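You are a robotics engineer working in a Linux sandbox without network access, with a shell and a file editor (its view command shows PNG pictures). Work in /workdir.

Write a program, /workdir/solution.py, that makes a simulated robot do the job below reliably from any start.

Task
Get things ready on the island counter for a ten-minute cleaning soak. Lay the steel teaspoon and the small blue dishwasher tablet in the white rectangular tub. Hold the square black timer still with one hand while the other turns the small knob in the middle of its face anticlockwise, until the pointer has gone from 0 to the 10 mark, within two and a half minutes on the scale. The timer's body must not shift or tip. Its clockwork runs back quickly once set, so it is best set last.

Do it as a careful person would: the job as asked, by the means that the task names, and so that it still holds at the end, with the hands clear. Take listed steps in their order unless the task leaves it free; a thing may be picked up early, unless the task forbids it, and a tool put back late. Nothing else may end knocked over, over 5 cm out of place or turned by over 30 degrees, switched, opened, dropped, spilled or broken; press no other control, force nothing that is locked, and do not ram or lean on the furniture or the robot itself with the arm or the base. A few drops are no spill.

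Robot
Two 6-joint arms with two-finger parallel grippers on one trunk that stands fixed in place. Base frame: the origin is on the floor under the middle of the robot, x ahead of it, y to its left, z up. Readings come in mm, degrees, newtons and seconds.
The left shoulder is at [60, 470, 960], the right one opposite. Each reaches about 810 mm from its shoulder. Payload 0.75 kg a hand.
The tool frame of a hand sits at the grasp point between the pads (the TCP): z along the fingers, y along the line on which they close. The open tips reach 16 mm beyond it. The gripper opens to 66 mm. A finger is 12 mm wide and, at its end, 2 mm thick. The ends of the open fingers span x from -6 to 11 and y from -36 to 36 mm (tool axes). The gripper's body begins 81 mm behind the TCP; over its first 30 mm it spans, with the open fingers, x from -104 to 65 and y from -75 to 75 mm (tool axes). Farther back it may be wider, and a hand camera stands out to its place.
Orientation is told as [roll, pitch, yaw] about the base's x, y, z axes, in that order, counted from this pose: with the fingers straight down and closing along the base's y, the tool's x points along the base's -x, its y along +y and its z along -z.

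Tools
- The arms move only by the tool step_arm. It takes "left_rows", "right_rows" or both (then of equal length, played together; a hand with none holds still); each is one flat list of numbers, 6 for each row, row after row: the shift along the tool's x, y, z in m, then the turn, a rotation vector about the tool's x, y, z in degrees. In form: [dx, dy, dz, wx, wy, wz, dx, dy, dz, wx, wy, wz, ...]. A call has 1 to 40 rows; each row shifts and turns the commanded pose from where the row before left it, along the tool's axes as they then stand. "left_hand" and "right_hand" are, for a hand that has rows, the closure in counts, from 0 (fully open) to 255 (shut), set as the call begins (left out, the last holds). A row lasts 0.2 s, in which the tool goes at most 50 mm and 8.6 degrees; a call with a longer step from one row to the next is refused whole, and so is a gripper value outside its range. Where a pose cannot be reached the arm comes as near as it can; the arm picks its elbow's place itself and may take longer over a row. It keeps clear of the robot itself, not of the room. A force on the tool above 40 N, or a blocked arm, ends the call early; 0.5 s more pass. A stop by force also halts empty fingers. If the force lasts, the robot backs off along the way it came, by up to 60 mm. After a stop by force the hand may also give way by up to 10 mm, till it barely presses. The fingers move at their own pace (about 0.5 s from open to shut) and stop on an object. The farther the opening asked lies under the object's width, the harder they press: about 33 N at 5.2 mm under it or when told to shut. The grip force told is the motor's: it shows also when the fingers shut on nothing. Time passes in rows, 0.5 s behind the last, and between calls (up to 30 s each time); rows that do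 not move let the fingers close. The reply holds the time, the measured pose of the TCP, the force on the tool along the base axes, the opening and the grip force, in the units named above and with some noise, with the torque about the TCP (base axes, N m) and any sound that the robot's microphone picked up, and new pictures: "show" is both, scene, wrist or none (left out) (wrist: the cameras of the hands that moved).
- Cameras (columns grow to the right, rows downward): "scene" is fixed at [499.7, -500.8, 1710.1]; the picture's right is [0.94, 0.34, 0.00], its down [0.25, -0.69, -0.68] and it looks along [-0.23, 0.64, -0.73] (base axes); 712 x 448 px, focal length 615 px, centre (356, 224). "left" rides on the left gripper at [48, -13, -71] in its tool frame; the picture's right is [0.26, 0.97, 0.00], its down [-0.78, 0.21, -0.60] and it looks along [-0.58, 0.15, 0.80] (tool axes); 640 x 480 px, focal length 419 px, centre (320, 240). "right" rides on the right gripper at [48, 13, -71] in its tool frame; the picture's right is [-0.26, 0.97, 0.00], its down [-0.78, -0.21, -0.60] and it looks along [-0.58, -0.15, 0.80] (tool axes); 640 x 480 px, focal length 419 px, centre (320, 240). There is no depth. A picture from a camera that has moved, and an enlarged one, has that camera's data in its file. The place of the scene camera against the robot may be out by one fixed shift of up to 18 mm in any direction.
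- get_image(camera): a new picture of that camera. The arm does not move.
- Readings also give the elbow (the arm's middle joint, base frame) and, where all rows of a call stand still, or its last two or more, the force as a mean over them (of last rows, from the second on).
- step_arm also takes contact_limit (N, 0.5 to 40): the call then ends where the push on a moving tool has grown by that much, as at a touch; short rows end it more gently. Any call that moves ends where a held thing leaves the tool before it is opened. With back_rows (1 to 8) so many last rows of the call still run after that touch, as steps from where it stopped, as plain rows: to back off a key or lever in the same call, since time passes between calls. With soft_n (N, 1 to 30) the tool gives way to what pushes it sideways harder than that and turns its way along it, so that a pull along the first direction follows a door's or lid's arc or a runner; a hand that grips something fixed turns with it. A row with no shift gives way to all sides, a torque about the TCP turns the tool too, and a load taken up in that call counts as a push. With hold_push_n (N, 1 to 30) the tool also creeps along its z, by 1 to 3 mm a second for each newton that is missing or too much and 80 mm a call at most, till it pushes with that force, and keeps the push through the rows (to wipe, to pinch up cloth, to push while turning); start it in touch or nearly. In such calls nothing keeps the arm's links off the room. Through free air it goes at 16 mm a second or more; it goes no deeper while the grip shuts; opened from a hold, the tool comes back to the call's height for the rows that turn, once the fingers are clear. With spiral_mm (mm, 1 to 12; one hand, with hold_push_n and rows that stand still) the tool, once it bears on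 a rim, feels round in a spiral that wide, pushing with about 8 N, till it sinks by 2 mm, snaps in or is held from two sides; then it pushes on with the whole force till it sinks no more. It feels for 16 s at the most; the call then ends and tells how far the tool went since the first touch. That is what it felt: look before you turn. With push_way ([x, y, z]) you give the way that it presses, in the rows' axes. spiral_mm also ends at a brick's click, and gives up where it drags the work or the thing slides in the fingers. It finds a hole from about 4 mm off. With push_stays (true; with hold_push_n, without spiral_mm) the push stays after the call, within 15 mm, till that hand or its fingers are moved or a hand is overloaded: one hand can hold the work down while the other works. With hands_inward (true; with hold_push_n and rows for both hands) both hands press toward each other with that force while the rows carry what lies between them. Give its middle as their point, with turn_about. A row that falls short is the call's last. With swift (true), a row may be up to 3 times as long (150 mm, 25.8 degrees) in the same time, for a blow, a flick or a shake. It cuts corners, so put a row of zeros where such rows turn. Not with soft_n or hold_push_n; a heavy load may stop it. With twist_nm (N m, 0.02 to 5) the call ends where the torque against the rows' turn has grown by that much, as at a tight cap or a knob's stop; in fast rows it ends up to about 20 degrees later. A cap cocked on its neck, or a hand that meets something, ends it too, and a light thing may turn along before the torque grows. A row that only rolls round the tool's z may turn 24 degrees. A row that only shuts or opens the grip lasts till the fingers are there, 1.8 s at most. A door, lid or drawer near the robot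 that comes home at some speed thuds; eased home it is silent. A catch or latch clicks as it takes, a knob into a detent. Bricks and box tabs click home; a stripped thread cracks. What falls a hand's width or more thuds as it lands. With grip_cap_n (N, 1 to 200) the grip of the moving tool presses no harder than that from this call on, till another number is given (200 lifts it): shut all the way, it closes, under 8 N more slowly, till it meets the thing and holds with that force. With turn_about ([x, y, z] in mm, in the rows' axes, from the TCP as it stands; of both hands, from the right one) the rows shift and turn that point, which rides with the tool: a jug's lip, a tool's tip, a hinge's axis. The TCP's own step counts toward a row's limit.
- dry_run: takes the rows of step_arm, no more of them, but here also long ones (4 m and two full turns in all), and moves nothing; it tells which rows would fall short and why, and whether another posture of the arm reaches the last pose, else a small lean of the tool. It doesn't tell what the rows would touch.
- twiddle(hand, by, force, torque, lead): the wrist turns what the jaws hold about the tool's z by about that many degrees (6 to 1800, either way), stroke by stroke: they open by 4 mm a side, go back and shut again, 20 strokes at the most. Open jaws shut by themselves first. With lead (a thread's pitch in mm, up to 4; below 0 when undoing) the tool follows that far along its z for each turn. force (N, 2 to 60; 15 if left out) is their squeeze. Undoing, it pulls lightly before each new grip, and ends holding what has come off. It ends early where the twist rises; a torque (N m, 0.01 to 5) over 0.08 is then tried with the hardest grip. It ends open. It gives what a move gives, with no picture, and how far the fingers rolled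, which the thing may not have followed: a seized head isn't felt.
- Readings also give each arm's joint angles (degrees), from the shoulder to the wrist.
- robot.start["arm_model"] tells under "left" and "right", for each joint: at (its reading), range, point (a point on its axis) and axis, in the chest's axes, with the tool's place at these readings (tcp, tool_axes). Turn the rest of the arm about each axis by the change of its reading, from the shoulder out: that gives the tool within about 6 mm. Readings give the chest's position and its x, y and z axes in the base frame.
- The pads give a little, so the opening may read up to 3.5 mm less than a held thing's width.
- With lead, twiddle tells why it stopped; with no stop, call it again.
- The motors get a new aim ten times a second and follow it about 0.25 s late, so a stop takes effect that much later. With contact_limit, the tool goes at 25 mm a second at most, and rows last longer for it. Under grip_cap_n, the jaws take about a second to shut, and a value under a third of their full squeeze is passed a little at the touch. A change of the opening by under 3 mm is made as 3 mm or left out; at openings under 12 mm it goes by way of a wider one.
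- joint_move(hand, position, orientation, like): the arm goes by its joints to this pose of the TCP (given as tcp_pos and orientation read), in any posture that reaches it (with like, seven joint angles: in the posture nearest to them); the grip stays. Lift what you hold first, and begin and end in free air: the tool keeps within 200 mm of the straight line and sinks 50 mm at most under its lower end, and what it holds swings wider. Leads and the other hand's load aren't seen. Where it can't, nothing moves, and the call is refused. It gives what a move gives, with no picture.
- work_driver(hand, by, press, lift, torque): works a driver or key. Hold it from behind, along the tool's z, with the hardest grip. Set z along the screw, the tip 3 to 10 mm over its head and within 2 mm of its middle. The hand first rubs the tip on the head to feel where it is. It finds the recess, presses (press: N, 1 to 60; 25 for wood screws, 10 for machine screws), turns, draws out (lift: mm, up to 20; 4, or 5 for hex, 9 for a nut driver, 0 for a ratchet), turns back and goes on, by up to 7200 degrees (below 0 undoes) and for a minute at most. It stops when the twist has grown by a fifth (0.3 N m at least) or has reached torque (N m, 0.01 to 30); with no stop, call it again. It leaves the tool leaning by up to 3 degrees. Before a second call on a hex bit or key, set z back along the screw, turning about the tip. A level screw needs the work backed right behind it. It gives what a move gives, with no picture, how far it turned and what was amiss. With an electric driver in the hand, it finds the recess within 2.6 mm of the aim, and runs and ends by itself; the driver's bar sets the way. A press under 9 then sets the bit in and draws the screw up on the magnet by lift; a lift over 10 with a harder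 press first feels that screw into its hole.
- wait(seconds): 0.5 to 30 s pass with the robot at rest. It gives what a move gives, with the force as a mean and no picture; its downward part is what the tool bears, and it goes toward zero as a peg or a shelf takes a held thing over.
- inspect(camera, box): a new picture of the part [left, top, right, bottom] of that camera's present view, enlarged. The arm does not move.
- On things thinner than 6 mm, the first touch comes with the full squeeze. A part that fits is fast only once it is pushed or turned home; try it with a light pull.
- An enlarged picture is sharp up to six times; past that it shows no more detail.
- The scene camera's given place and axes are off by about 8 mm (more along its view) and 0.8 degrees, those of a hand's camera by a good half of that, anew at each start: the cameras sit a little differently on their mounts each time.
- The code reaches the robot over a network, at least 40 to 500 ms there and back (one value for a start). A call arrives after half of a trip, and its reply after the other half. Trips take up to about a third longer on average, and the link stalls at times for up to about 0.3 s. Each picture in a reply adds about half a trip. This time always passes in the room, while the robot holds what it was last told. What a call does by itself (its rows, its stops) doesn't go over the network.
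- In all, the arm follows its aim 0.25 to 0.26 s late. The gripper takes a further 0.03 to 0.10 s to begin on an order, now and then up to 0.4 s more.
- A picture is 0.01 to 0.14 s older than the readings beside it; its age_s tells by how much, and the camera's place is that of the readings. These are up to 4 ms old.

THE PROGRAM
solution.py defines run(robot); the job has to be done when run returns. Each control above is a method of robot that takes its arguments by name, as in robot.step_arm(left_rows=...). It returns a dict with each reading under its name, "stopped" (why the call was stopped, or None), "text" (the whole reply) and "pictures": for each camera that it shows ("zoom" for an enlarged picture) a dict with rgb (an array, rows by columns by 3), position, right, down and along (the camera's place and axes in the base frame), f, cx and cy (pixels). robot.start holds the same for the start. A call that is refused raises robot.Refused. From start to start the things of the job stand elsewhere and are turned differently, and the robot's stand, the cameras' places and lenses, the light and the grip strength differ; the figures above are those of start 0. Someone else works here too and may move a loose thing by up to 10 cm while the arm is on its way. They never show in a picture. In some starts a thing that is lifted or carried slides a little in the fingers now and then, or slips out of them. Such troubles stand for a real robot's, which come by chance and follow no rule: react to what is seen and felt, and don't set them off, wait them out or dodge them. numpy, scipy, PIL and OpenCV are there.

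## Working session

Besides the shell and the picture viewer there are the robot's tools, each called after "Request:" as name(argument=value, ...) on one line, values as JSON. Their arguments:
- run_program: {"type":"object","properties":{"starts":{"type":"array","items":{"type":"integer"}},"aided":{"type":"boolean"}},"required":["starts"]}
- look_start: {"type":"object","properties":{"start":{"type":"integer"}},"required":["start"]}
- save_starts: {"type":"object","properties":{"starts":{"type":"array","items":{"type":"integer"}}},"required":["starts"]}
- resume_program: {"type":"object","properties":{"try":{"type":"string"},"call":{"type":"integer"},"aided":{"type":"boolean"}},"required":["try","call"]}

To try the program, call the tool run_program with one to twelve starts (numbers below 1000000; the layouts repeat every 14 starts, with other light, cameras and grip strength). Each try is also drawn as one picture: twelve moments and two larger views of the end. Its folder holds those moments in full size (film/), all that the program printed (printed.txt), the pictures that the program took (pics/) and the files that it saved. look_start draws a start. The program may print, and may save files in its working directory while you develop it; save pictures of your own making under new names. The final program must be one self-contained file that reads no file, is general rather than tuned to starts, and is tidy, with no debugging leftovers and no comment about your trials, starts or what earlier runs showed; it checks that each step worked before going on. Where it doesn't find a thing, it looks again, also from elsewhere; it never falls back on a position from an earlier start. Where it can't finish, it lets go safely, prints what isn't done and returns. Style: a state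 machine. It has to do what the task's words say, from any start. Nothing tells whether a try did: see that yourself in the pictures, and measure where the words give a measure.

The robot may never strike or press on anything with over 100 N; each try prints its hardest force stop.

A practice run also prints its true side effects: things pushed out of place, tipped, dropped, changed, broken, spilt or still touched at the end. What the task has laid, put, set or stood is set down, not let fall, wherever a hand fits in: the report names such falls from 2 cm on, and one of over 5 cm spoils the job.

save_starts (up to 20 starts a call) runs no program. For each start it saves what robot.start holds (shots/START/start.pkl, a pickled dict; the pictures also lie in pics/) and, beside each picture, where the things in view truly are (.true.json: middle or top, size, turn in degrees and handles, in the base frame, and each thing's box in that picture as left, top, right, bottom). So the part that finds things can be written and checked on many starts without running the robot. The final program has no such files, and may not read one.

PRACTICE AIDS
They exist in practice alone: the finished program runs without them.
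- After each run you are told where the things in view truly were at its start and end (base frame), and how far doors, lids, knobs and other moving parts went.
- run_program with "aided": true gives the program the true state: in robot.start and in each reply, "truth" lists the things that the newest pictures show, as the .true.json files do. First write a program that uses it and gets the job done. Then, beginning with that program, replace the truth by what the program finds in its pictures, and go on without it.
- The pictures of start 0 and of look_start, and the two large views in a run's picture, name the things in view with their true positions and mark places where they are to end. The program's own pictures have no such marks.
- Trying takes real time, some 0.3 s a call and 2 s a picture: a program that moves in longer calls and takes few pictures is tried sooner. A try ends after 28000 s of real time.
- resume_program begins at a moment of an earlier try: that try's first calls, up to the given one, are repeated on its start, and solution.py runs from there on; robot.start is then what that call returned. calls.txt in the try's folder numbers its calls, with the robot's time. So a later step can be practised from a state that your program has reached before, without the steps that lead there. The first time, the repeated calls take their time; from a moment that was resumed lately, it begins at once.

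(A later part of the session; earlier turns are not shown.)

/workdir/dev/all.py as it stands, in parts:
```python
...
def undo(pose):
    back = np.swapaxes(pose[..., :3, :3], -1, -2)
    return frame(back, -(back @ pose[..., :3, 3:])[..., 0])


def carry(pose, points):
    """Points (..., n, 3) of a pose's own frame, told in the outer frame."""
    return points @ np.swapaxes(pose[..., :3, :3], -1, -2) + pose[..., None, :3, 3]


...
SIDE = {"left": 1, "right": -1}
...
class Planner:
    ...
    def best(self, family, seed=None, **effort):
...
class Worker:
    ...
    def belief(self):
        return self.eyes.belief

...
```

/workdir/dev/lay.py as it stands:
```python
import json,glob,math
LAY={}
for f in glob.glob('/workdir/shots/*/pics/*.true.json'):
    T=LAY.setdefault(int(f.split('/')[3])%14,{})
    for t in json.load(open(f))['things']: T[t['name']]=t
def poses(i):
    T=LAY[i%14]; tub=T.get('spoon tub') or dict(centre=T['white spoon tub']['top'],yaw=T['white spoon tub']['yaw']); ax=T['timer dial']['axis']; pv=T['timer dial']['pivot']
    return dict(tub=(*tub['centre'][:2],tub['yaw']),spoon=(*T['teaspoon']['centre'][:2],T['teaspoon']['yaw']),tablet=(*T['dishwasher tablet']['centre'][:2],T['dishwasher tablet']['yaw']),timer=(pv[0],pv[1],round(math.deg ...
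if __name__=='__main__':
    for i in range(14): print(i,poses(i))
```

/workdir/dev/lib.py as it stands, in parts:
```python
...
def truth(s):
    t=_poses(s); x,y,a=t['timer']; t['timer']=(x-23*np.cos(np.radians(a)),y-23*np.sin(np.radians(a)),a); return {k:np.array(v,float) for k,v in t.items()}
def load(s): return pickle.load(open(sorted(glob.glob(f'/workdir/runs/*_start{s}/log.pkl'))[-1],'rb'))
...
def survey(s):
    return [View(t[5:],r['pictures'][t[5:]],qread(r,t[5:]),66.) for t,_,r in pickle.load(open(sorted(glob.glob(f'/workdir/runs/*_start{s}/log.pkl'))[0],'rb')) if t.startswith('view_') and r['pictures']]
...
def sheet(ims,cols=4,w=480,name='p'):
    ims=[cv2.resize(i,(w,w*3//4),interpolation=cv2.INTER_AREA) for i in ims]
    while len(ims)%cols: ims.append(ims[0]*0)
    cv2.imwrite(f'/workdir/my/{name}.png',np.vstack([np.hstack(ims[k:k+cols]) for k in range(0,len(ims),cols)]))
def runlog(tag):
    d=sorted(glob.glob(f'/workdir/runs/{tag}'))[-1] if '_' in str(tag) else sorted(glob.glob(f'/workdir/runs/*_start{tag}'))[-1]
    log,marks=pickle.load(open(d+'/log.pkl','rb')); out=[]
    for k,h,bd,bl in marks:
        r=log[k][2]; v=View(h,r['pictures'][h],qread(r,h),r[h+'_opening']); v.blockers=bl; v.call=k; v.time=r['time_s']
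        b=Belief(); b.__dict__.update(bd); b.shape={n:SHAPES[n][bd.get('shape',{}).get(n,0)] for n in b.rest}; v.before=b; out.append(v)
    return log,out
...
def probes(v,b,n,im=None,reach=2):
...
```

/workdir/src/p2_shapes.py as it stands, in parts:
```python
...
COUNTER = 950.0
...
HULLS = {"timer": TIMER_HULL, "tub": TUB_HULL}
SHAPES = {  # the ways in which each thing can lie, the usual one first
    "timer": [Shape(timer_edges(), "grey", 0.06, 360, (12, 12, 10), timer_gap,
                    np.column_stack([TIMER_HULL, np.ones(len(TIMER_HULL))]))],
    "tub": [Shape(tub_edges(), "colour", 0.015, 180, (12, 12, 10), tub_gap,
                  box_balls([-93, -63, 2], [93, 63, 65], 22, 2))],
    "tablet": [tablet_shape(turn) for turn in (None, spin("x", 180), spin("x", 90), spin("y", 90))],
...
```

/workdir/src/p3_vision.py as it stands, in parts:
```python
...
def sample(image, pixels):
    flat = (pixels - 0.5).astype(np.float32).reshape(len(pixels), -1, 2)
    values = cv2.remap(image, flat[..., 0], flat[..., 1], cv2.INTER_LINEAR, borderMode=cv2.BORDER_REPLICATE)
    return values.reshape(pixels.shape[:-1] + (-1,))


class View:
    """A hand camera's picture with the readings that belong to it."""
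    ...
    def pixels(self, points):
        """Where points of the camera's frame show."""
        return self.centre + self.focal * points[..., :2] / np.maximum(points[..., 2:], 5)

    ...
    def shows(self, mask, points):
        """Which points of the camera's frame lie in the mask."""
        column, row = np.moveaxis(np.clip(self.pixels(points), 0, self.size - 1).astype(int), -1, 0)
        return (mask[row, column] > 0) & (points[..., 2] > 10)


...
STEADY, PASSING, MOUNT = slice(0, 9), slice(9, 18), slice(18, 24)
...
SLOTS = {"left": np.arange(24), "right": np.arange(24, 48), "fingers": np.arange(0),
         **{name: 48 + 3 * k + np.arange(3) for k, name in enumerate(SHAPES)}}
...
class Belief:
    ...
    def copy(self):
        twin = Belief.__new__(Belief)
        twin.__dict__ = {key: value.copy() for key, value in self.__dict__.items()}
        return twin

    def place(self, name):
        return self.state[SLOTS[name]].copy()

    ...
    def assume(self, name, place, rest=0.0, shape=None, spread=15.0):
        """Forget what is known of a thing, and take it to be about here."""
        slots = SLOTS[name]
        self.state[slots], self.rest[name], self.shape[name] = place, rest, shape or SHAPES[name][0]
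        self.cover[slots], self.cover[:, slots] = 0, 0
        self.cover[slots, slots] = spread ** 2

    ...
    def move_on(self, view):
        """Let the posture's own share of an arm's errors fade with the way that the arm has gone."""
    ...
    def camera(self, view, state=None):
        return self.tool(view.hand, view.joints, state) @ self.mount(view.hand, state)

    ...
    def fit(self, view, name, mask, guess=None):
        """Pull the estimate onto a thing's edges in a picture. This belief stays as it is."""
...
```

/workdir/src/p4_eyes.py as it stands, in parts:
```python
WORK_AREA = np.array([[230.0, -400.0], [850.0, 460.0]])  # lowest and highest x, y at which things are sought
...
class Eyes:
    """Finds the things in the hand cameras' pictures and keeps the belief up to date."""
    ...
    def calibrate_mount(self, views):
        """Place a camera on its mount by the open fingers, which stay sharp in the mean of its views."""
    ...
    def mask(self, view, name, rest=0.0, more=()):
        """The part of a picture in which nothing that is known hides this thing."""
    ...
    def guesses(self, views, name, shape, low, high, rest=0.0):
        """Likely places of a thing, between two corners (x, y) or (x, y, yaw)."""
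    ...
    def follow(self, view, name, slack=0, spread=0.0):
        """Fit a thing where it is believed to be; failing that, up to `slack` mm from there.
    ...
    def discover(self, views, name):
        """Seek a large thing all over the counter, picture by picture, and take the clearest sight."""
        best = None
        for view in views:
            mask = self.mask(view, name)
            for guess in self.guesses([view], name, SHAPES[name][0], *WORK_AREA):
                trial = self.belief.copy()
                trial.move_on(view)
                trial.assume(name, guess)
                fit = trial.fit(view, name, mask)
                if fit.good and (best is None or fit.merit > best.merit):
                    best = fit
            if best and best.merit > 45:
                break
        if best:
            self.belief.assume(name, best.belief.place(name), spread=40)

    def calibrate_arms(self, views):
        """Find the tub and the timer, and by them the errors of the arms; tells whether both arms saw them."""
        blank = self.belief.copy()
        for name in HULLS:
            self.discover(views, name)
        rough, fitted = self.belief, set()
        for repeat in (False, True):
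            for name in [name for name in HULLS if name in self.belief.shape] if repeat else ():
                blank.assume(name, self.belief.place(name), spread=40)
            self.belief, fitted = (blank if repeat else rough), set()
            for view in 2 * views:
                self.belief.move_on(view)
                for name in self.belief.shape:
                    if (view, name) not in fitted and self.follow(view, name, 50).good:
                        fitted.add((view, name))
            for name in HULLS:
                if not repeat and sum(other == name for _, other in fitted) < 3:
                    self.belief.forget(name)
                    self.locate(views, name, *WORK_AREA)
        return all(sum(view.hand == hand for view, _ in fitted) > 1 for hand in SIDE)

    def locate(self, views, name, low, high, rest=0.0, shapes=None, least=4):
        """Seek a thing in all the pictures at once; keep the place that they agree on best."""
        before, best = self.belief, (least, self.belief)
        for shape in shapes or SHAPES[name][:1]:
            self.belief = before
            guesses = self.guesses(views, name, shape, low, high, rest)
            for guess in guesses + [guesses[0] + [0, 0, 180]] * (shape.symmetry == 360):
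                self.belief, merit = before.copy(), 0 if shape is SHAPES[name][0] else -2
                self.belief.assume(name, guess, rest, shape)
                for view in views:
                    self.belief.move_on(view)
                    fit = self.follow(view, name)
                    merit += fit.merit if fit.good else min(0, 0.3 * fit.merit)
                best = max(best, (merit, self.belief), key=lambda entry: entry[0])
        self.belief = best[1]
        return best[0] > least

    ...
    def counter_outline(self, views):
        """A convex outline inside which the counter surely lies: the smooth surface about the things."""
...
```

```bash
cd /workdir && python - <<'E'
import re
s=open('src/p4_eyes.py').read()
a=s.index("        if best:\n            self.belief.assume(name, best.belief.place(name), spread=40)")
b=s.index("    def locate(")
s=s[:a]+'''        if best:
            self.belief.assume(name, best.belief.place(name), spread=40)
        return best is not None

    def track(self, views, names):
        """Follow some things through the pictures of arms that may be far off; returns the hand of each good fit."""
        fitted = set()
        for view in 2 * views:
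            self.belief.move_on(view)
            for name in names:
                if (view, name) not in fitted and self.follow(view, name, 50).good:
                    fitted.add((view, name))
        return [view.hand for view, _ in fitted]

    def calibrate_arms(self, views):
        """Find the tub and the timer, and by them the errors of both arms; tells whether that has worked."""
        blank = self.belief
        for first, second in (("tub", "timer"), ("timer", "tub")):
            self.belief = blank.copy()
            if (self.discover(views, first) and len(self.track(views, [first])) > 1
                    and self.locate(views, second, *WORK_AREA)):
                rough, self.belief = self.belief, blank.copy()
                for name in HULLS:
                    self.belief.assume(name, rough.place(name))
                hands = self.track(views, HULLS)
                if all(hands.count(hand) > 1 for hand in SIDE):
                    return True
        self.belief = blank
        return False

'''+s[b:]
open('src/p4_eyes.py','w').write(s)
E
cd dev && export OMP_NUM_THREADS=1 OPENBLAS_NUM_THREADS=1 && PARTS='p[1-4]*' timeout 560 python t2.py $(seq 140 153) 012_start2 013_start0 013_start1 013_start3 013_start4 013_start5 013_start7 2>&1 | tail -30
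```

```text
140 11s True timer [-4.9 -3.4 -0.4] tub [-3.5 -3.7 -0.4] tablet [-4.2 -2.4 -0.1] spoon [-3.5 -2.2  0.2] 34224322 [6.8, 0.0, None, None, None, None, None, -6.5]
multiprocessing.pool.RemoteTraceback: 
"""
Traceback (most recent call last):
  File "/workdir/dev/t2.py", line 16, in one
    out.append([None if a is None else round(a,1) for a in [E.pointer(v) for v in V]])
                                                            ~~~~~~~~~^^^
  File "all.py", line 754, in pointer
    dial, angles = self.belief.pose("timer") @ DIAL, np.arange(-30, 200, 0.5)
                   ~~~~~~~~~~~~~~~~^^^^^^^^^
  File "all.py", line 490, in pose
    return lying(self.place(name), self.rest[name])
                                   ~~~~~~~~~^^^^^^
KeyError: 'timer'
"""

The above exception was the direct cause of the following exception:

Traceback (most recent call last):
  File "/workdir/dev/t2.py", line 25, in <module>
    for o,im in p.imap(one,sys.argv[1:] or [str(k) for k in range(140,154)]): print(o); ims.append(im)
                ~~~~~~^^^^^^^^^^^^^^^^^^^^^^^^^^^^^^^^^^^^^^^^^^^^^^^^^^^^^^
KeyError: 'timer'
```

```bash
cd /workdir/dev && export OMP_NUM_THREADS=1 OPENBLAS_NUM_THREADS=1 && cat > t6.py <<'E'
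from lib import *
View.call=View.time=0
s=int(sys.argv[1]); V=survey(s); E=Eyes(); tr=truth(s); print(tr)
views={h:[v for v in V if v.hand==h] for h in SIDE}
for h in SIDE: E.calibrate_mount(views[h]); print(h,E.belief.state[SLOTS[h][MOUNT]])
V=[views[hand][k] for k in (3, 2, 1, 0) for hand in SIDE]
f0=Eyes.follow
def fol(self,v,n,*a):
    f=f0(self,v,n,*a); print('  ',v.hand,V.index(v),n,a,f.hits,f.probes,round(f.surprise,1),f.good,self.belief.place(n)); return f
Eyes.follow=fol
print(E.discover(V,'tub'),E.belief.place('tub'))
print(E.track(V,['tub']))
sheet([probes(v,E.belief,'tub') for v in V])
E
PARTS='p[1-4]*' python t6.py 141; diff ../my/src_v1/p3_vision.py ../src/p3_vision.py | head -150
```

```text
{'tub': array([666.,  64.,  94.]), 'spoon': array([380.,  30.,   0.]), 'tablet': array([431., 110.,  -5.]), 'timer': array([ 416.3, -100.4,   35.6])}
left [-0.4  4.3 -4.7  0.  -0.2 -0.2]
right [-2.  -4.9  9.8  0.1  0.1 -0. ]
True [674.5  57.4  94.4]
   left 0 tub (50,) 240 259 1.6 True [662.8  49.6  93.4]
   right 1 tub (50,) 253 259 1.0 True [665.8  56.6  93.6]
   left 2 tub (50,) 205 231 0.8 True [664.7  61.1  94.1]
   right 3 tub (50,) 243 259 0.8 True [664.5  63.7  94.2]
   left 4 tub (50,) 92 104 0.3 True [664.6  63.4  94.3]
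   right 5 tub (50,) 190 190 0.6 True [664.7  64.3  94.4]
   left 6 tub (50,) 0 7 0.0 False [664.7  64.3  94.4]
   right 7 tub (50,) 0 0 0.0 False [664.7  64.3  94.4]
   left 6 tub (50,) 0 7 0.0 False [664.7  64.3  94.4]
   right 7 tub (50,) 0 0 0.0 False [664.7  64.3  94.4]
['left', 'left', 'right', 'right', 'left', 'right']
3,4c3
< FAINTEST = {"timer": 0.06, "tub": 0.015, "spoon": 0.025, "tablet": 0.03, "fingers": 0.03}  # edge contrast
< WAYS = 16
---
> WAYS = 16  # directions of an edge that are told apart
24,25c23,24
<     def signal(self, name):
<         if name == "tablet":
---
>     def signal(self, channel):
>         if channel == "blue":
27c26
<         if name in ("tub", "spoon"):
---
>         if channel == "colour":
53c52
<     def __init__(self, view, name, edges, mask, zoom=1.0):
---
>     def __init__(self, view, shape, mask, zoom):
57c56
<         edges = edges[edges[:, LOOK] != LINE]
---
>         edges = shape.edges[shape.edges[:, LOOK] != LINE]
61c60
<         signal = cv2.GaussianBlur(resized(view.signal(name)), (0, 0), 0.8)
---
>         signal = cv2.GaussianBlur(resized(view.signal(shape.channel)), (0, 0), 0.8)
64c63
<         total = xx + yy + (FAINTEST[name] * scale) ** 2
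---
>         total = xx + yy + (shape.contrast * scale) ** 2
124c123
< def edge_offsets(view, name, signal, pixels, normals, looks, reach):
---
> def edge_offsets(view, contrast, signal, pixels, normals, looks, reach):
134c133
<                          [slope[..., 0], -slope[..., 0], groove], length(slope))
---
>                          [np.maximum(slope[..., 0], -0.4 * slope[..., 0]), -slope[..., 0], groove], length(slope))
140c139
<     return offsets, (merit[at] > 0) & (here[at] > FAINTEST[name] * sample(view.scale, pixels)[:, 0])
---
>     return offsets, (merit[at] > 0) & (here[at] > contrast * sample(view.scale, pixels)[:, 0])
150c149
<          **{name: 48 + 3 * k + np.arange(3) for k, name in enumerate(EDGES)}}
---
>          **{name: 48 + 3 * k + np.arange(3) for k, name in enumerate(SHAPES)}}
169,171c168,170
<         self.state = np.zeros(48 + 3 * len(EDGES))
<         self.cover = np.diag(np.r_[ARM_SPREAD, ARM_SPREAD, np.ones(3 * len(EDGES))] ** 2)
<         self.rest = {}  # height above the counter of each thing whose place is known
---
>         self.state = np.zeros(48 + 3 * len(SHAPES))
>         self.cover = np.diag(np.r_[ARM_SPREAD, ARM_SPREAD, np.ones(3 * len(SHAPES))] ** 2)
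>         self.shape, self.rest = {}, {}  # of each thing whose place is known: how it lies, and how high
173a173,177
>     def copy(self):
>         twin = Belief.__new__(Belief)
>         twin.__dict__ = {key: value.copy() for key, value in self.__dict__.items()}
>         return twin
> 
180c184,188
<     def assume(self, name, place, rest=0.0, spread=15.0):
---
>     def forget(self, name):
>         self.shape.pop(name, None)
>         self.rest.pop(name, None)
> 
>     def assume(self, name, place, rest=0.0, shape=None, spread=15.0):
183c191
<         self.state[slots], self.rest[name] = place, rest
---
>         self.state[slots], self.rest[name], self.shape[name] = place, rest, shape or SHAPES[name][0]
230,231c238,239
<         edges = finger_edges(view.opening) if name == "fingers" else EDGES[name]
<         slots, state, signal = np.r_[SLOTS[view.hand], SLOTS[name]], self.state.copy(), view.signal(name)
---
>         shape = Shape(finger_edges(view.opening), "grey", 0.03) if name == "fingers" else self.shape[name]
>         slots, state, signal = np.r_[SLOTS[view.hand], SLOTS[name]], self.state.copy(), view.signal(shape.channel)
238c246
<             points, normals, looks = outline(edges, poses[0])
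---
>             points, normals, looks = outline(shape.edges, poses[0])
241c249
<                 return Fit(self, 0, shown.sum(), 0.0)
---
>                 return Fit(self, 0, int(shown.sum()), 0.0)
246c254
<             offsets, found = edge_offsets(view, name, signal, pixels[0], normals, looks, reach)
---
>             offsets, found = edge_offsets(view, shape.contrast, signal, pixels[0], normals, looks, reach)
257c265
<         result = copy.deepcopy(self)
---
>         result = self.copy()
260,261c268,269
<         return Fit(result, int((found & (np.abs(misses) < 1.2 * noise)).sum()), len(found),
<                    float(change[slots] @ np.linalg.solve(prior, change[slots])))
---
>         hits = found & (np.abs(misses) < np.hypot(0.75, 0.6 * view.focal / points[0, :, 2]))
>         return Fit(result, int(hits.sum()), len(found), float(change[slots] @ np.linalg.solve(prior, change[slots])))
```

View /workdir/my/p.png

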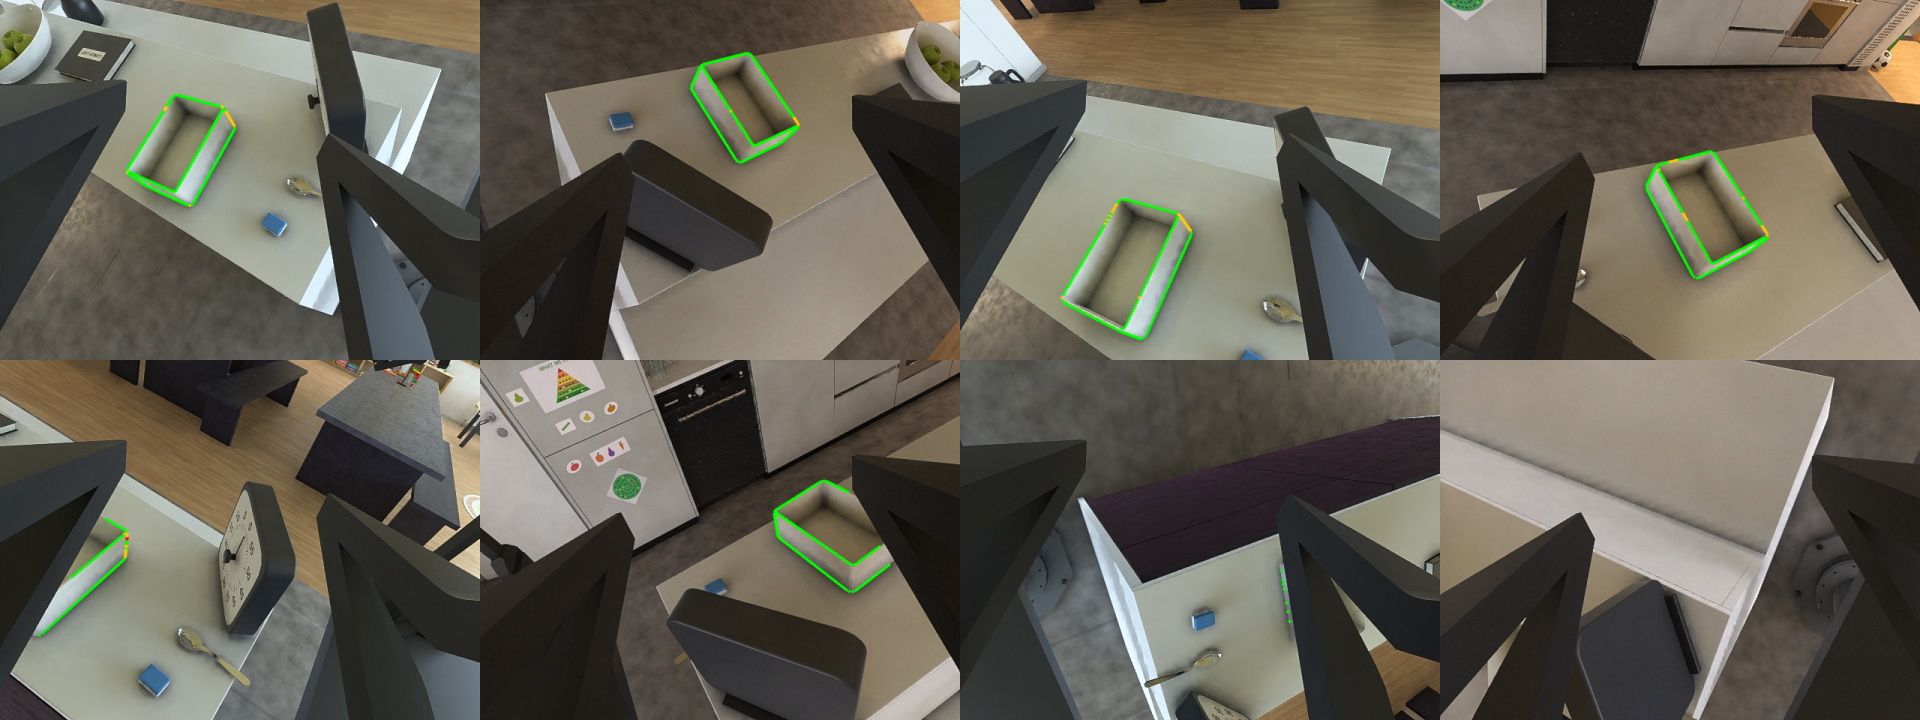

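```bash
cd /workdir/dev && export OMP_NUM_THREADS=1 OPENBLAS_NUM_THREADS=1 && cat > t6.py <<'E'
from lib import *
View.call=View.time=0
s=int(sys.argv[1]); V=survey(s); E=Eyes(); tr=truth(s); print(tr)
views={h:[v for v in V if v.hand==h] for h in SIDE}
for h in SIDE: E.calibrate_mount(views[h]); print(h,E.belief.state[SLOTS[h][MOUNT]])
V=[views[hand][k] for k in (3, 2, 1, 0) for hand in SIDE]
print(E.discover(V,'tub'),E.belief.place('tub'))
print(E.track(V,['tub']))
f0=Eyes.follow
def fol(self,v,n,*a):
    f=f0(self,v,n,*a); print('  ',v.hand,V.index(v),n,a,f.hits,f.probes,round(f.surprise,1),f.good,self.belief.place(n)); return f
Eyes.follow=fol
print(E.guesses(V,'timer',SHAPES['timer'][0],*WORK_AREA))
print(E.locate(V,'timer',*WORK_AREA))
E.belief.assume('timer',tr['timer'])
sheet([probes(v,E.belief,'timer') for v in V])
E
PARTS='p[1-4]*' python t6.py 141
```

```text
{'tub': array([666.,  64.,  94.]), 'spoon': array([380.,  30.,   0.]), 'tablet': array([431., 110.,  -5.]), 'timer': array([ 416.3, -100.4,   35.6])}
left [-0.4  4.3 -4.7  0.  -0.2 -0.2]
right [-2.  -4.9  9.8  0.1  0.1 -0. ]
True [674.5  57.4  94.4]
['right', 'right', 'right', 'left', 'left', 'left']
[array([ 415.3, -101.2,   35.3])]
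   left 0 timer () 72 79 0.3 True [ 414.9 -101.2   36. ]
   right 1 timer () 68 68 0.6 True [ 415.7 -101.2   36. ]
   left 2 timer () 26 29 0.5 True [ 415.6 -101.1   36. ]
   right 3 timer () 13 13 0.4 False [ 415.6 -101.1   36. ]
   left 4 timer () 224 234 1.0 True [ 415.5 -100.9   36. ]
   right 5 timer () 93 93 1.1 True [ 415.8 -100.8   36. ]
   left 6 timer () 43 43 1.6 True [ 415.6 -100.6   36. ]
   right 7 timer () 32 37 2.1 True [ 415.5 -100.6   36. ]
   left 0 timer () 72 79 0.3 True [ 414.9 -101.2  216. ]
   right 1 timer () 88 166 2.2 False [ 414.9 -101.2  216. ]
   left 2 timer () 26 29 0.4 True [ 414.5 -100.8  215.9]
   right 3 timer () 12 12 0.5 False [ 414.5 -100.8  215.9]
   left 4 timer () 93 100 1.2 True [ 414.3 -100.3  216. ]
   right 5 timer () 107 200 2.9 False [ 414.3 -100.3  216. ]
   left 6 timer () 0 8 0.0 False [ 414.3 -100.3  216. ]
   right 7 timer () 51 134 1.0 False [ 414.3 -100.3  216. ]
True
```

View /workdir/my/p.png

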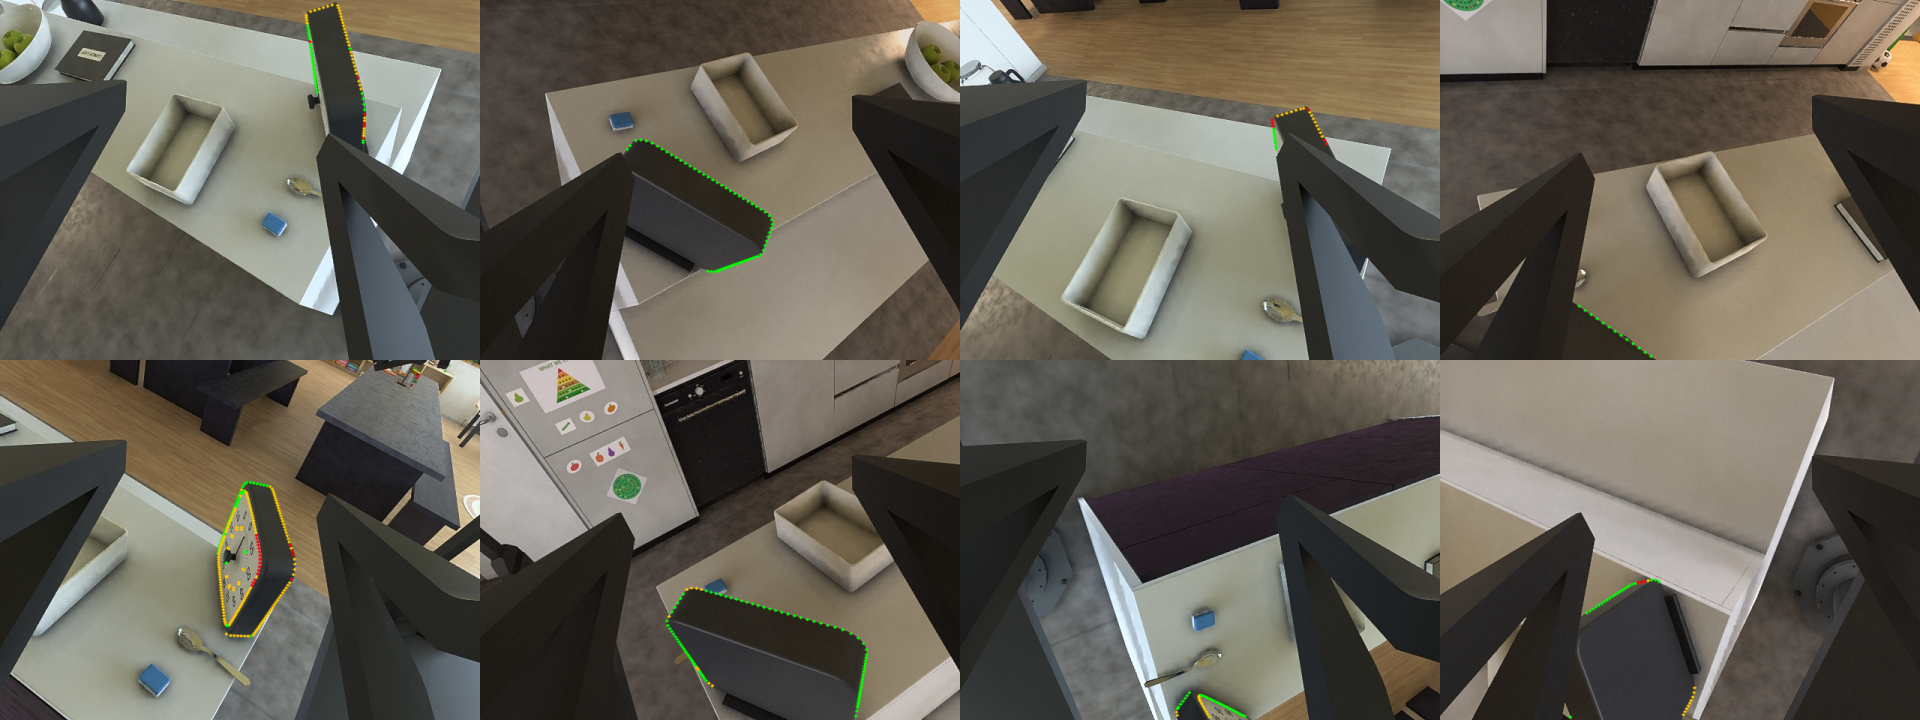

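```bash
cd /workdir/dev && export OMP_NUM_THREADS=1 OPENBLAS_NUM_THREADS=1 && cat > t6.py <<'E'
from lib import *
View.call=View.time=0
s=int(sys.argv[1]); V=survey(s); E=Eyes(); tr=truth(s); print(tr)
views={h:[v for v in V if v.hand==h] for h in SIDE}
for h in SIDE: E.calibrate_mount(views[h]); print(h,E.belief.state[SLOTS[h][MOUNT]])
V=[views[hand][k] for k in (3, 2, 1, 0) for hand in SIDE]
f0=Eyes.follow
def fol(self,v,n,*a):
    f=f0(self,v,n,*a)
    if a: print('  ',v.hand,V.index(v),n,a,f.hits,f.probes,round(f.surprise,1),f.good,self.belief.place(n))
    return f
Eyes.follow=fol
print(E.calibrate_arms(V))
E
PARTS='p[1-4]*' python t6.py 141 | head -60
```

```text
{'tub': array([666.,  64.,  94.]), 'spoon': array([380.,  30.,   0.]), 'tablet': array([431., 110.,  -5.]), 'timer': array([ 416.3, -100.4,   35.6])}
left [-0.4  4.3 -4.7  0.  -0.2 -0.2]
right [-2.  -4.9  9.8  0.1  0.1 -0. ]
   left 0 tub (50,) 240 259 1.6 True [662.8  49.6  93.4]
   right 1 tub (50,) 253 259 1.0 True [665.8  56.6  93.6]
   left 2 tub (50,) 205 231 0.8 True [664.7  61.1  94.1]
   right 3 tub (50,) 243 259 0.8 True [664.5  63.7  94.2]
   left 4 tub (50,) 92 104 0.3 True [664.6  63.4  94.3]
   right 5 tub (50,) 190 190 0.6 True [664.7  64.3  94.4]
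   left 6 tub (50,) 0 7 0.0 False [664.7  64.3  94.4]
   right 7 tub (50,) 0 0 0.0 False [664.7  64.3  94.4]
   left 6 tub (50,) 0 7 0.0 False [664.7  64.3  94.4]
   right 7 tub (50,) 0 0 0.0 False [664.7  64.3  94.4]
   left 0 timer (50,) 72 80 0.6 True [ 423.1 -106.8   34.4]
   left 0 tub (50,) 111 259 0.1 False [665.1  64.4  94.4]
   right 1 timer (50,) 68 68 0.2 True [ 420.8 -105.9   34.2]
   right 1 tub (50,) 253 259 0.8 True [672.2  55.3  92.9]
   left 2 timer (50,) 19 28 2.4 False [ 419.8 -103.7   34.4]
   left 2 tub (50,) 93 231 3.3 False [672.2  55.3  92.9]
   right 3 timer (50,) 12 12 1.4 False [ 419.8 -103.7   34.4]
   right 3 tub (50,) 244 259 2.7 True [671.8  61.8  93.8]
   left 4 timer (50,) 110 234 2.5 False [ 421.9 -101.2   35.3]
   left 4 tub (50,) 68 105 3.7 False [671.8  61.8  93.8]
   right 5 timer (50,) 92 93 1.5 True [ 422.7 -100.7   35.5]
   right 5 tub (50,) 188 188 1.6 True [672.8  63.2  94. ]
   left 6 timer (50,) 21 37 2.5 False [ 422.8 -100.5   35.5]
   left 6 tub (50,) 0 0 0.0 False [672.8  63.2  94. ]
   right 7 timer (50,) 32 37 1.1 True [ 422.7 -100.6   35.5]
   right 7 tub (50,) 0 0 0.0 False [672.7  62.9  93.9]
   left 0 tub (50,) 101 259 4.9 False [672.7  62.9  93.9]
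   left 2 timer (50,) 19 28 1.2 False [ 422.7 -100.6   35.5]
   left 2 tub (50,) 103 231 4.2 False [672.7  62.9  93.9]
   right 3 timer (50,) 13 13 0.1 False [ 422.7 -100.6   35.5]
   left 4 timer (50,) 107 234 2.8 False [ 422.7 -100.6   35.5]
   left 4 tub (50,) 66 102 11.1 False [672.7  62.9  93.9]
   left 6 timer (50,) 21 37 2.6 False [ 422.7 -100.6   35.5]
   left 6 tub (50,) 0 0 0.0 False [672.7  62.9  93.9]
   right 7 tub (50,) 0 0 0.0 False [672.7  62.9  93.9]
   left 0 timer (50,) 71 78 1.5 True [ 409.7 -106.9   34.9]
   right 1 timer (50,) 68 68 0.7 True [ 413.7 -102.6   35.3]
   left 2 timer (50,) 26 29 0.5 True [ 414.5 -101.    35.7]
   right 3 timer (50,) 12 12 0.1 False [ 414.5 -101.    35.7]
   left 4 timer (50,) 221 234 0.5 True [ 414.6 -101.8   35.7]
   right 5 timer (50,) 93 93 1.4 True [ 416.2 -100.3   36. ]
   left 6 timer (50,) 43 43 2.1 True [ 415.8 -100.1   36. ]
   right 7 timer (50,) 32 37 2.0 True [ 415.6 -100.3   35.9]
   right 3 timer (50,) 13 13 0.1 False [ 415.6 -100.3   35.9]
   left 0 timer (50,) 72 80 0.7 True [ 423.1 -106.7   34.4]
   left 0 tub (50,) 110 259 0.1 False [664.7  64.9  94.4]
   right 1 timer (50,) 68 68 0.2 True [ 420.8 -105.8   34.2]
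   right 1 tub (50,) 253 259 0.9 True [672.1  55.5  92.9]
   left 2 timer (50,) 19 28 2.4 False [ 419.8 -103.6   34.4]
   left 2 tub (50,) 88 231 3.1 False [672.1  55.5  92.9]
   right 3 timer (50,) 12 12 1.4 False [ 419.8 -103.6   34.4]
   right 3 tub (50,) 244 259 2.6 True [671.8  62.   93.8]
   left 4 timer (50,) 111 234 2.5 False [ 421.9 -101.1   35.3]
   left 4 tub (50,) 68 105 3.8 False [671.8  62.   93.8]
   right 5 timer (50,) 92 93 1.5 True [ 422.6 -100.6   35.5]
   right 5 tub (50,) 188 188 1.6 True [672.7  63.3  94. ]
   left 6 timer (50,) 21 37 2.4 False [ 422.8 -100.4   35.5]
```

```bash
cd /workdir && python - <<'E'
s=open('src/p4_eyes.py').read()
a=s.index("    def track(self, views, names):")
b=s.index("    def locate(")
s=s[:a]+'''    def track(self, views, fitted):
        """Follow the known things through pictures of arms that may be far off, adding to the set of good fits."""
        for view in 2 * views:
            self.belief.move_on(view)
            for name in self.belief.shape:
                if (view, name) not in fitted and self.follow(view, name, 50).good:
                    fitted.add((view, name))
        return fitted

    def calibrate_arms(self, views):
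        """Find the tub and the timer, and by them the errors of both arms; tells whether that has worked."""
        blank = self.belief
        for first, second in (("tub", "timer"), ("timer", "tub")):
            self.belief = blank.copy()
            fitted = self.track(views, set()) if self.discover(views, first) else ()
            before = self.belief.copy()
            if len(fitted) > 1 and self.locate(views, second, *WORK_AREA):
                before.assume(second, self.belief.place(second))
                self.belief = before
                hands = [view.hand for view, _ in self.track(views, fitted)]
                if all(hands.count(hand) > 1 for hand in SIDE):
                    return True
        self.belief = blank
        return False

'''+s[b:]
open('src/p4_eyes.py','w').write(s)
E
cd dev && export OMP_NUM_THREADS=1 OPENBLAS_NUM_THREADS=1 && PARTS='p[1-4]*' timeout 560 python t2.py $(seq 140 153) 012_start2 013_start0 013_start1 013_start3 013_start4 013_start5 013_start7 2>&1 | tail -30
```

```text
140 11s True timer [-4.7 -3.6 -0.4] tub [-4.1 -4.3 -0.5] tablet [-4.6 -3.1 -0. ] spoon [-4.  -2.7  0.1] 43223422 [4.1, -0.1, None, None, None, None, None, -7.6]
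141 10s True timer [-0.7 -0.1  0.4] tub [-0.8  0.6  0.4] tablet [-2.4  0.2  0.5] spoon [-2.4  0.6 -0.3] 34333320 [None, None, None, None, -7.1, None, None, None]
142 12s True timer [ 0.6 -0.2  0.2] tub [-0.8  0.7  0. ] tablet [-0.8 -0.   0.2] spoon [-0.6  0.6 -0.4] 43323421 [None, 3.7, None, None, None, 1.4, None, 1.8]
143 11s True timer [-0.4 -2.  -0. ] tub [ 0.5 -2.2  0.3] tablet [ 0.5 -2.  -0.1] spoon [ 0.4 -1.   0.4] 44343431 [4.7, -1.3, 3.3, None, 9.6, None, None, -4.5]
144 12s True timer [-9.4  2.5  0.3] tub [-10.    4.    0.8] tablet [-10.7   2.4  -0. ] spoon [-10.    2.6   0.4] 34223221 [None, None, None, None, None, 3.7, None, None]
145 11s True timer [ 1.  -0.2 -0.2] tub [ 2.7 -1.1 -0.5] tablet [ 1.7 -0.3  0. ] spoon [ 1.9 -0.2 -0.3] 34443444 [2.8, -1.2, 2.2, -0.5, 3.5, -2.7, None, None]
146 10s True timer [-4.   3.4 -0. ] tub [-5.7  3.  -0.3] tablet [-4.4  1.4 -0.4] spoon [-4.8  2.  -0.1] 43324423 [-3.8, None, -3.4, None, -2.1, None, None, None]
147 10s True timer [5.4 0.6 0.5] tub [5.  0.1 0.3] tablet [ 4.8 -0.6  0.2] spoon [ 4.7 -0.3  0. ] 43224333 [2.8, -0.4, 2.4, None, 3.1, None, None, None]
148 11s True timer [ -6.6 -10.1  -0.7] tub [ -2.5 -11.6  -1.1] tablet [-2.8 -7.7 -0.4] spoon [-4.8 -7.3 -0.7] 43223422 [None, None, None, None, None, 2.9, None, 3.2]
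149 12s True timer [1.  9.3 0.4] tub [ 0.2 11.6  0.7] tablet [1.  8.7 0.3] spoon [0.1 9.6 0.2] 33433343 [5.1, 0.6, 4.5, 0.4, None, -0.0, None, None]
150 12s True timer [ 2.9 -5.8 -0.3] tub [ 4.1 -6.9  0. ] tablet [ 2.8 -5.2 -0.7] spoon [ 4.7 -4.4 -0.7] 44224422 [-1.0, -3.6, -1.0, -2.1, 0.7, None, None, None]
151 11s True timer [3.2 0.7 0. ] tub [2.  0.3 0. ] tablet [ 1.4 -1.2  0.6] spoon [ 0.5 -0.2 -0.7] 32323402 [None, 1.2, None, 1.2, None, 0.4, None, None]
152 12s True timer [1.5 4.9 0.7] tub [0.1 5.9 0.1] tablet [1.2 4.1 0.7] spoon [0.2 4.2 0.2] 43244433 [None, 4.0, None, 4.5, None, None, None, None]
153 12s True timer [-0.1 -0.2 -0. ] tub [-0.1 -1.5  0.2] tablet [-0.7 -0.7 -0.4] spoon [-0.3 -0.6 -0.7] 44423422 [0.2, None, 1.5, None, -0.3, None, None, None]
012_start2 13s True timer [-0.2  0.3  0.3] tub [-1.6  1.9  0. ] tablet [-1.2  1.1  0.4] spoon [-1.4  1.4 -0.3] 43323421 [None, 4.0, None, None, None, 2.3, None, 2.1]
013_start0 12s True timer [-4.  -3.  -0.4] tub [-2.3 -2.7 -0.4] tablet [-3.1 -1.8 -0. ] spoon [-2.7 -1.1  0. ] 44223422 [8.0, -0.4, None, None, None, None, None, -4.4]
013_start1 13s True timer [ 0.6 -0.8  0.3] tub [ 0.5 -0.1  0.5] tablet [-0.8 -1.   0.6] spoon [-1.  -0.  -0.6] 33343220 [None, None, None, None, -7.8, None, None, None]
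013_start3 15s True timer [ 0.7 -2.1  0.1] tub [ 1.3 -1.8  0.4] tablet [ 1.3 -2.3  0.2] spoon [ 0.9 -1.3  0.6] 44243432 [3.6, -0.5, 2.4, None, None, None, None, -2.6]
013_start4 15s True timer [-10.2   2.5   0.3] tub [-11.2   4.    0.7] tablet [-11.    2.7  -0.2] spoon [-10.5   3.    0.3] 34224211 [None, None, None, None, None, 4.0, None, None]
013_start5 14s True timer [ 1.2 -0.1 -0.1] tub [ 2.8 -1.  -0.5] tablet [ 1.8 -0.  -0.2] spoon [ 2.2  0.  -0.3] 34443444 [2.2, -0.3, 2.2, -0.0, 2.8, -3.3, None, None]
013_start7 12s True timer [4.9 1.1 0.5] tub [ 4.  -0.1  0.5] tablet [ 4.  -1.2  0.4] spoon [ 4.6 -0.9  0.3] 43224233 [2.5, -2.6, 3.8, None, 2.9, None, None, None]
```

View /workdir/my/p.png

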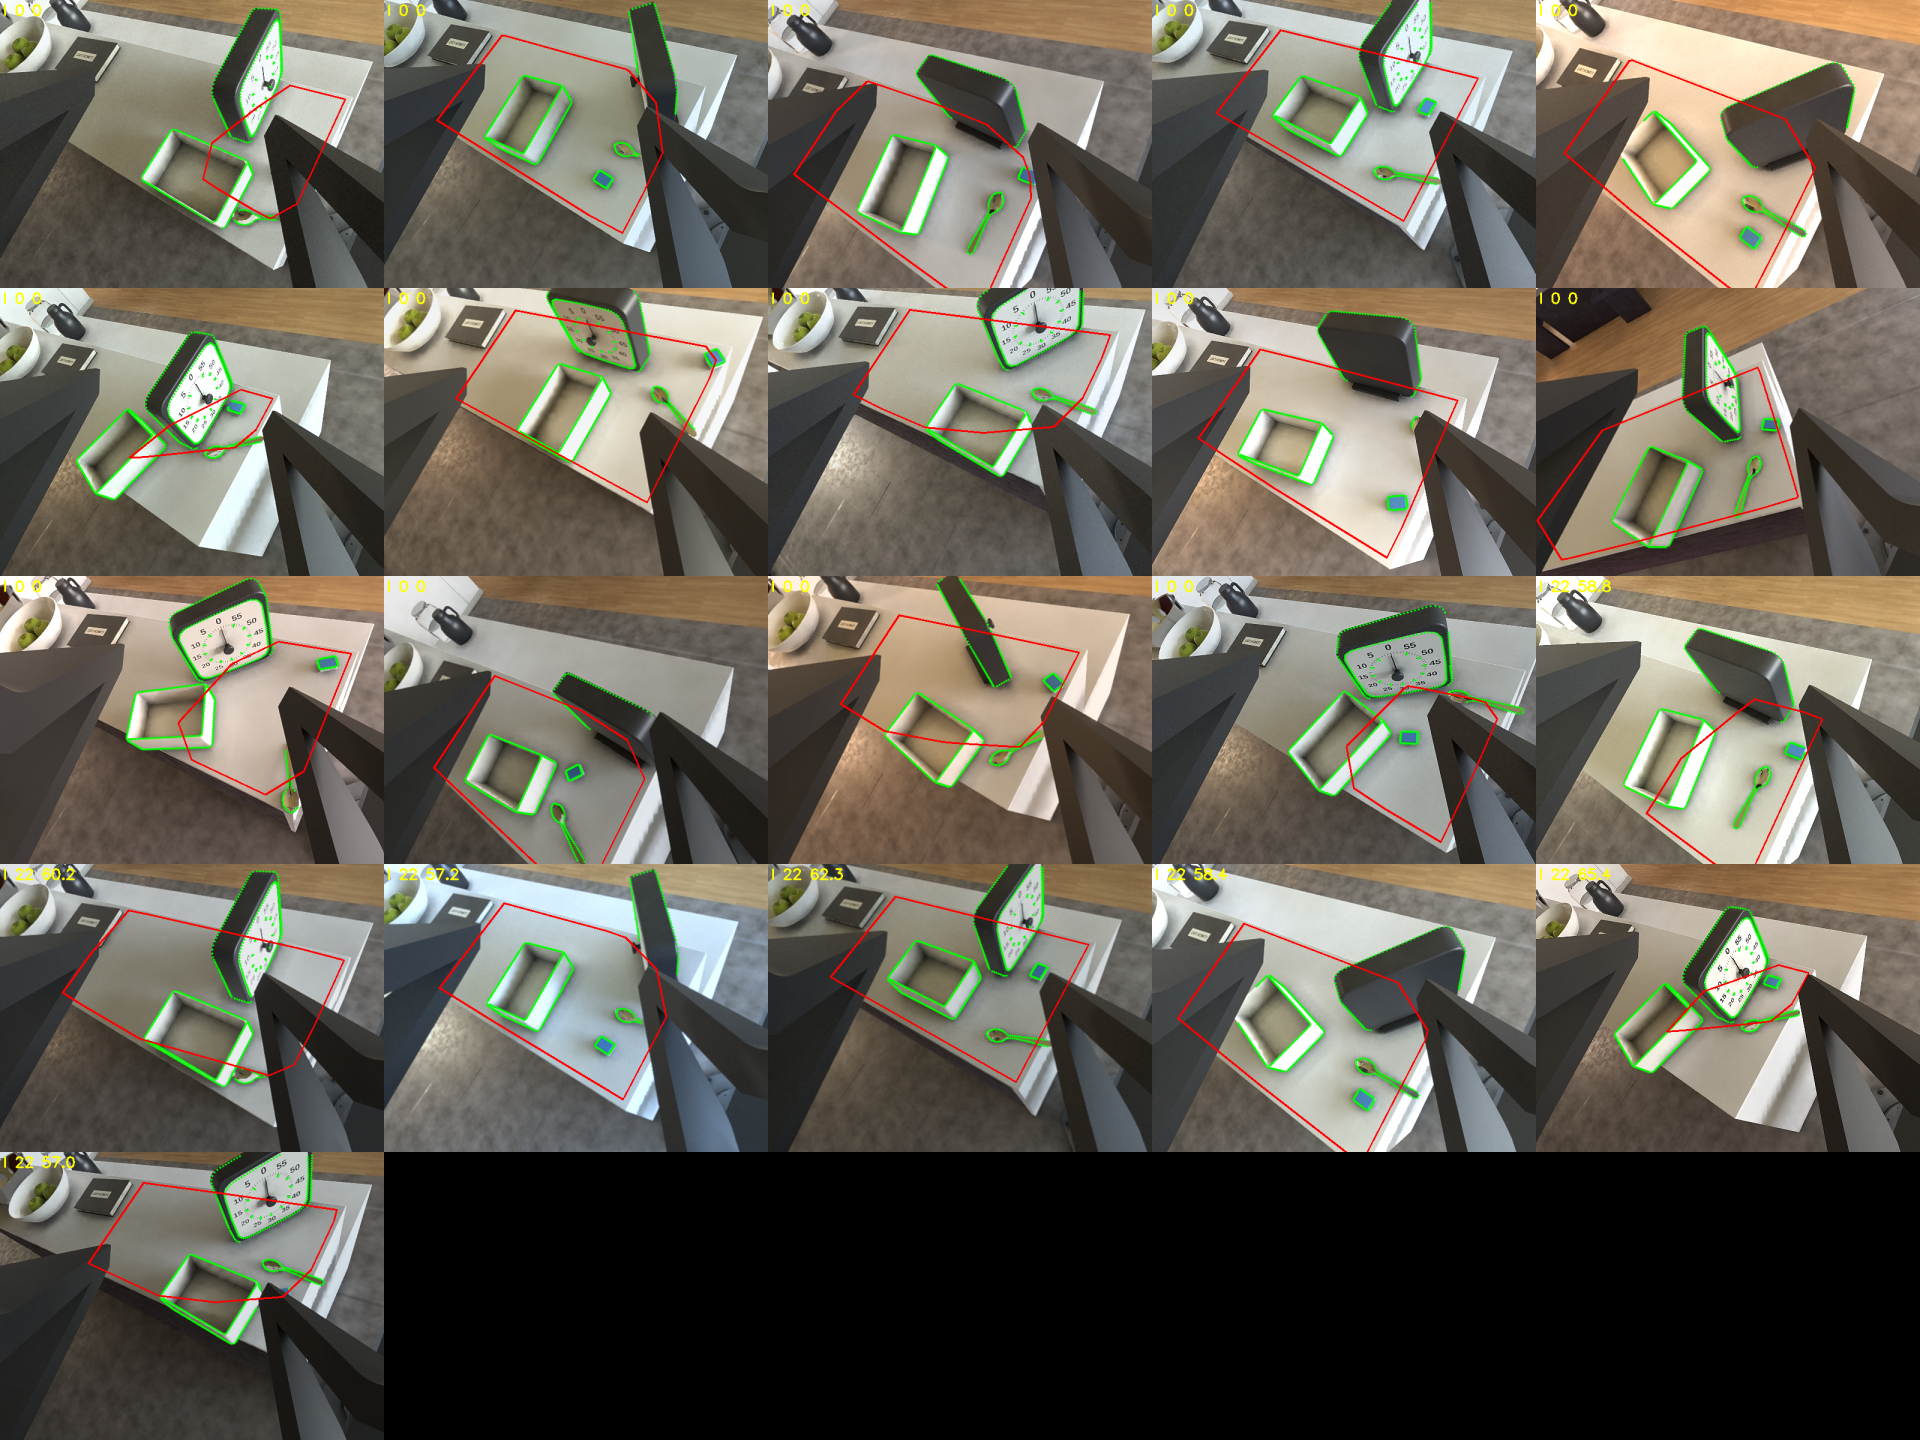

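```bash
cd /workdir/dev && export OMP_NUM_THREADS=1 OPENBLAS_NUM_THREADS=1 && cat > cache.py <<'E'
from lib import *
from multiprocessing import Pool
cv2.setNumThreads(1)
def one(tag):
    s=int(tag.split('start')[-1])
    V=survey(s) if 140<=s<154 else runlog(tag)[1][:8]
    E=Eyes(); views={h:[v for v in V if v.hand==h] for h in SIDE}
    for h in SIDE: E.calibrate_mount(views[h])
    V=[views[hand][k] for k in (3, 2, 1, 0) for hand in SIDE]
    E.calibrate_arms(V)
    for name in ('tablet','spoon'): E.locate(V,name,*WORK_AREA)
    d=dict(E.belief.__dict__); d['shape']=list(d['shape'])
    pickle.dump(d,open(f'/tmp/belief_{tag}.pkl','wb'))
with Pool(2) as p: p.map(one,[str(k) for k in range(140,154)]+'012_start2 013_start0 013_start1 013_start3 013_start4 013_start5 013_start7'.split())
E
PARTS='p[1-4]*' python cache.py
cat >> lib.py <<'E'
def surveyed(tag):
    tag=str(tag); s=int(tag.split('start')[-1]); V=survey(s) if 140<=s<154 else runlog(tag)[1][:8]
    views={h:[v for v in V if v.hand==h] for h in SIDE}; V=[views[hand][k] for k in (3, 2, 1, 0) for hand in SIDE]
    E=Eyes(); d=pickle.load(open(f'/tmp/belief_{tag}.pkl','rb')); d['shape']={n:SHAPES[n][0] for n in d['shape']}; E.belief.__dict__.update(d)
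    return E,V
TAGS=[str(k) for k in range(140,154)]+'012_start2 013_start0 013_start1 013_start3 013_start4 013_start5 013_start7'.split()
View.call=View.time=0
E
cat > t6.py <<'E'
from lib import *
ims=[]
for tag in TAGS:
    self,views=surveyed(tag)
    x, y = np.meshgrid(np.arange(160, 1000, 4), np.arange(-500, 600, 4))
    points, square = np.stack([x, y, COUNTER + 0 * x], -1), np.ones((3, 3), np.uint8)
    covered, rough, known = np.zeros((3,) + x.shape, np.uint8); col=np.zeros(x.shape+(3,))
    for view in views:
        seen = carry(undo(self.belief.camera(view)), points)
        shown = cv2.erode(view.shows(self.mask(view, "counter"), seen).astype(np.uint8), square)
        colour = np.log(sample(cv2.GaussianBlur(view.rgb, (0, 0), 1), view.pixels(seen)) + 20)
        covered += shown; col+=np.exp(colour)*shown[...,None]
        rough += shown & (cv2.morphologyEx(colour, cv2.MORPH_GRADIENT, square).max(-1) > 0.1)
    im=np.clip(col/np.maximum(covered,1)[...,None]-20,0,255)[...,::-1].astype(np.uint8).copy()
    im[rough>0]=(0,200,255); im[(rough>0)&(rough*2>covered)]=(0,0,255)
    o=self.counter_outline(views); cv2.polylines(im,[((o-[160,-500])/4).astype(np.int32)],True,(255,0,0),1)
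    ims.append(im)
cv2.imwrite('/workdir/my/p.png',cv2.resize(np.vstack([np.hstack(ims[k:k+7]) for k in (0,7,14)]),None,fx=1.3,fy=1.3))
E
PARTS='p[1-4]*' python t6.py
```

```text
(no output)
```

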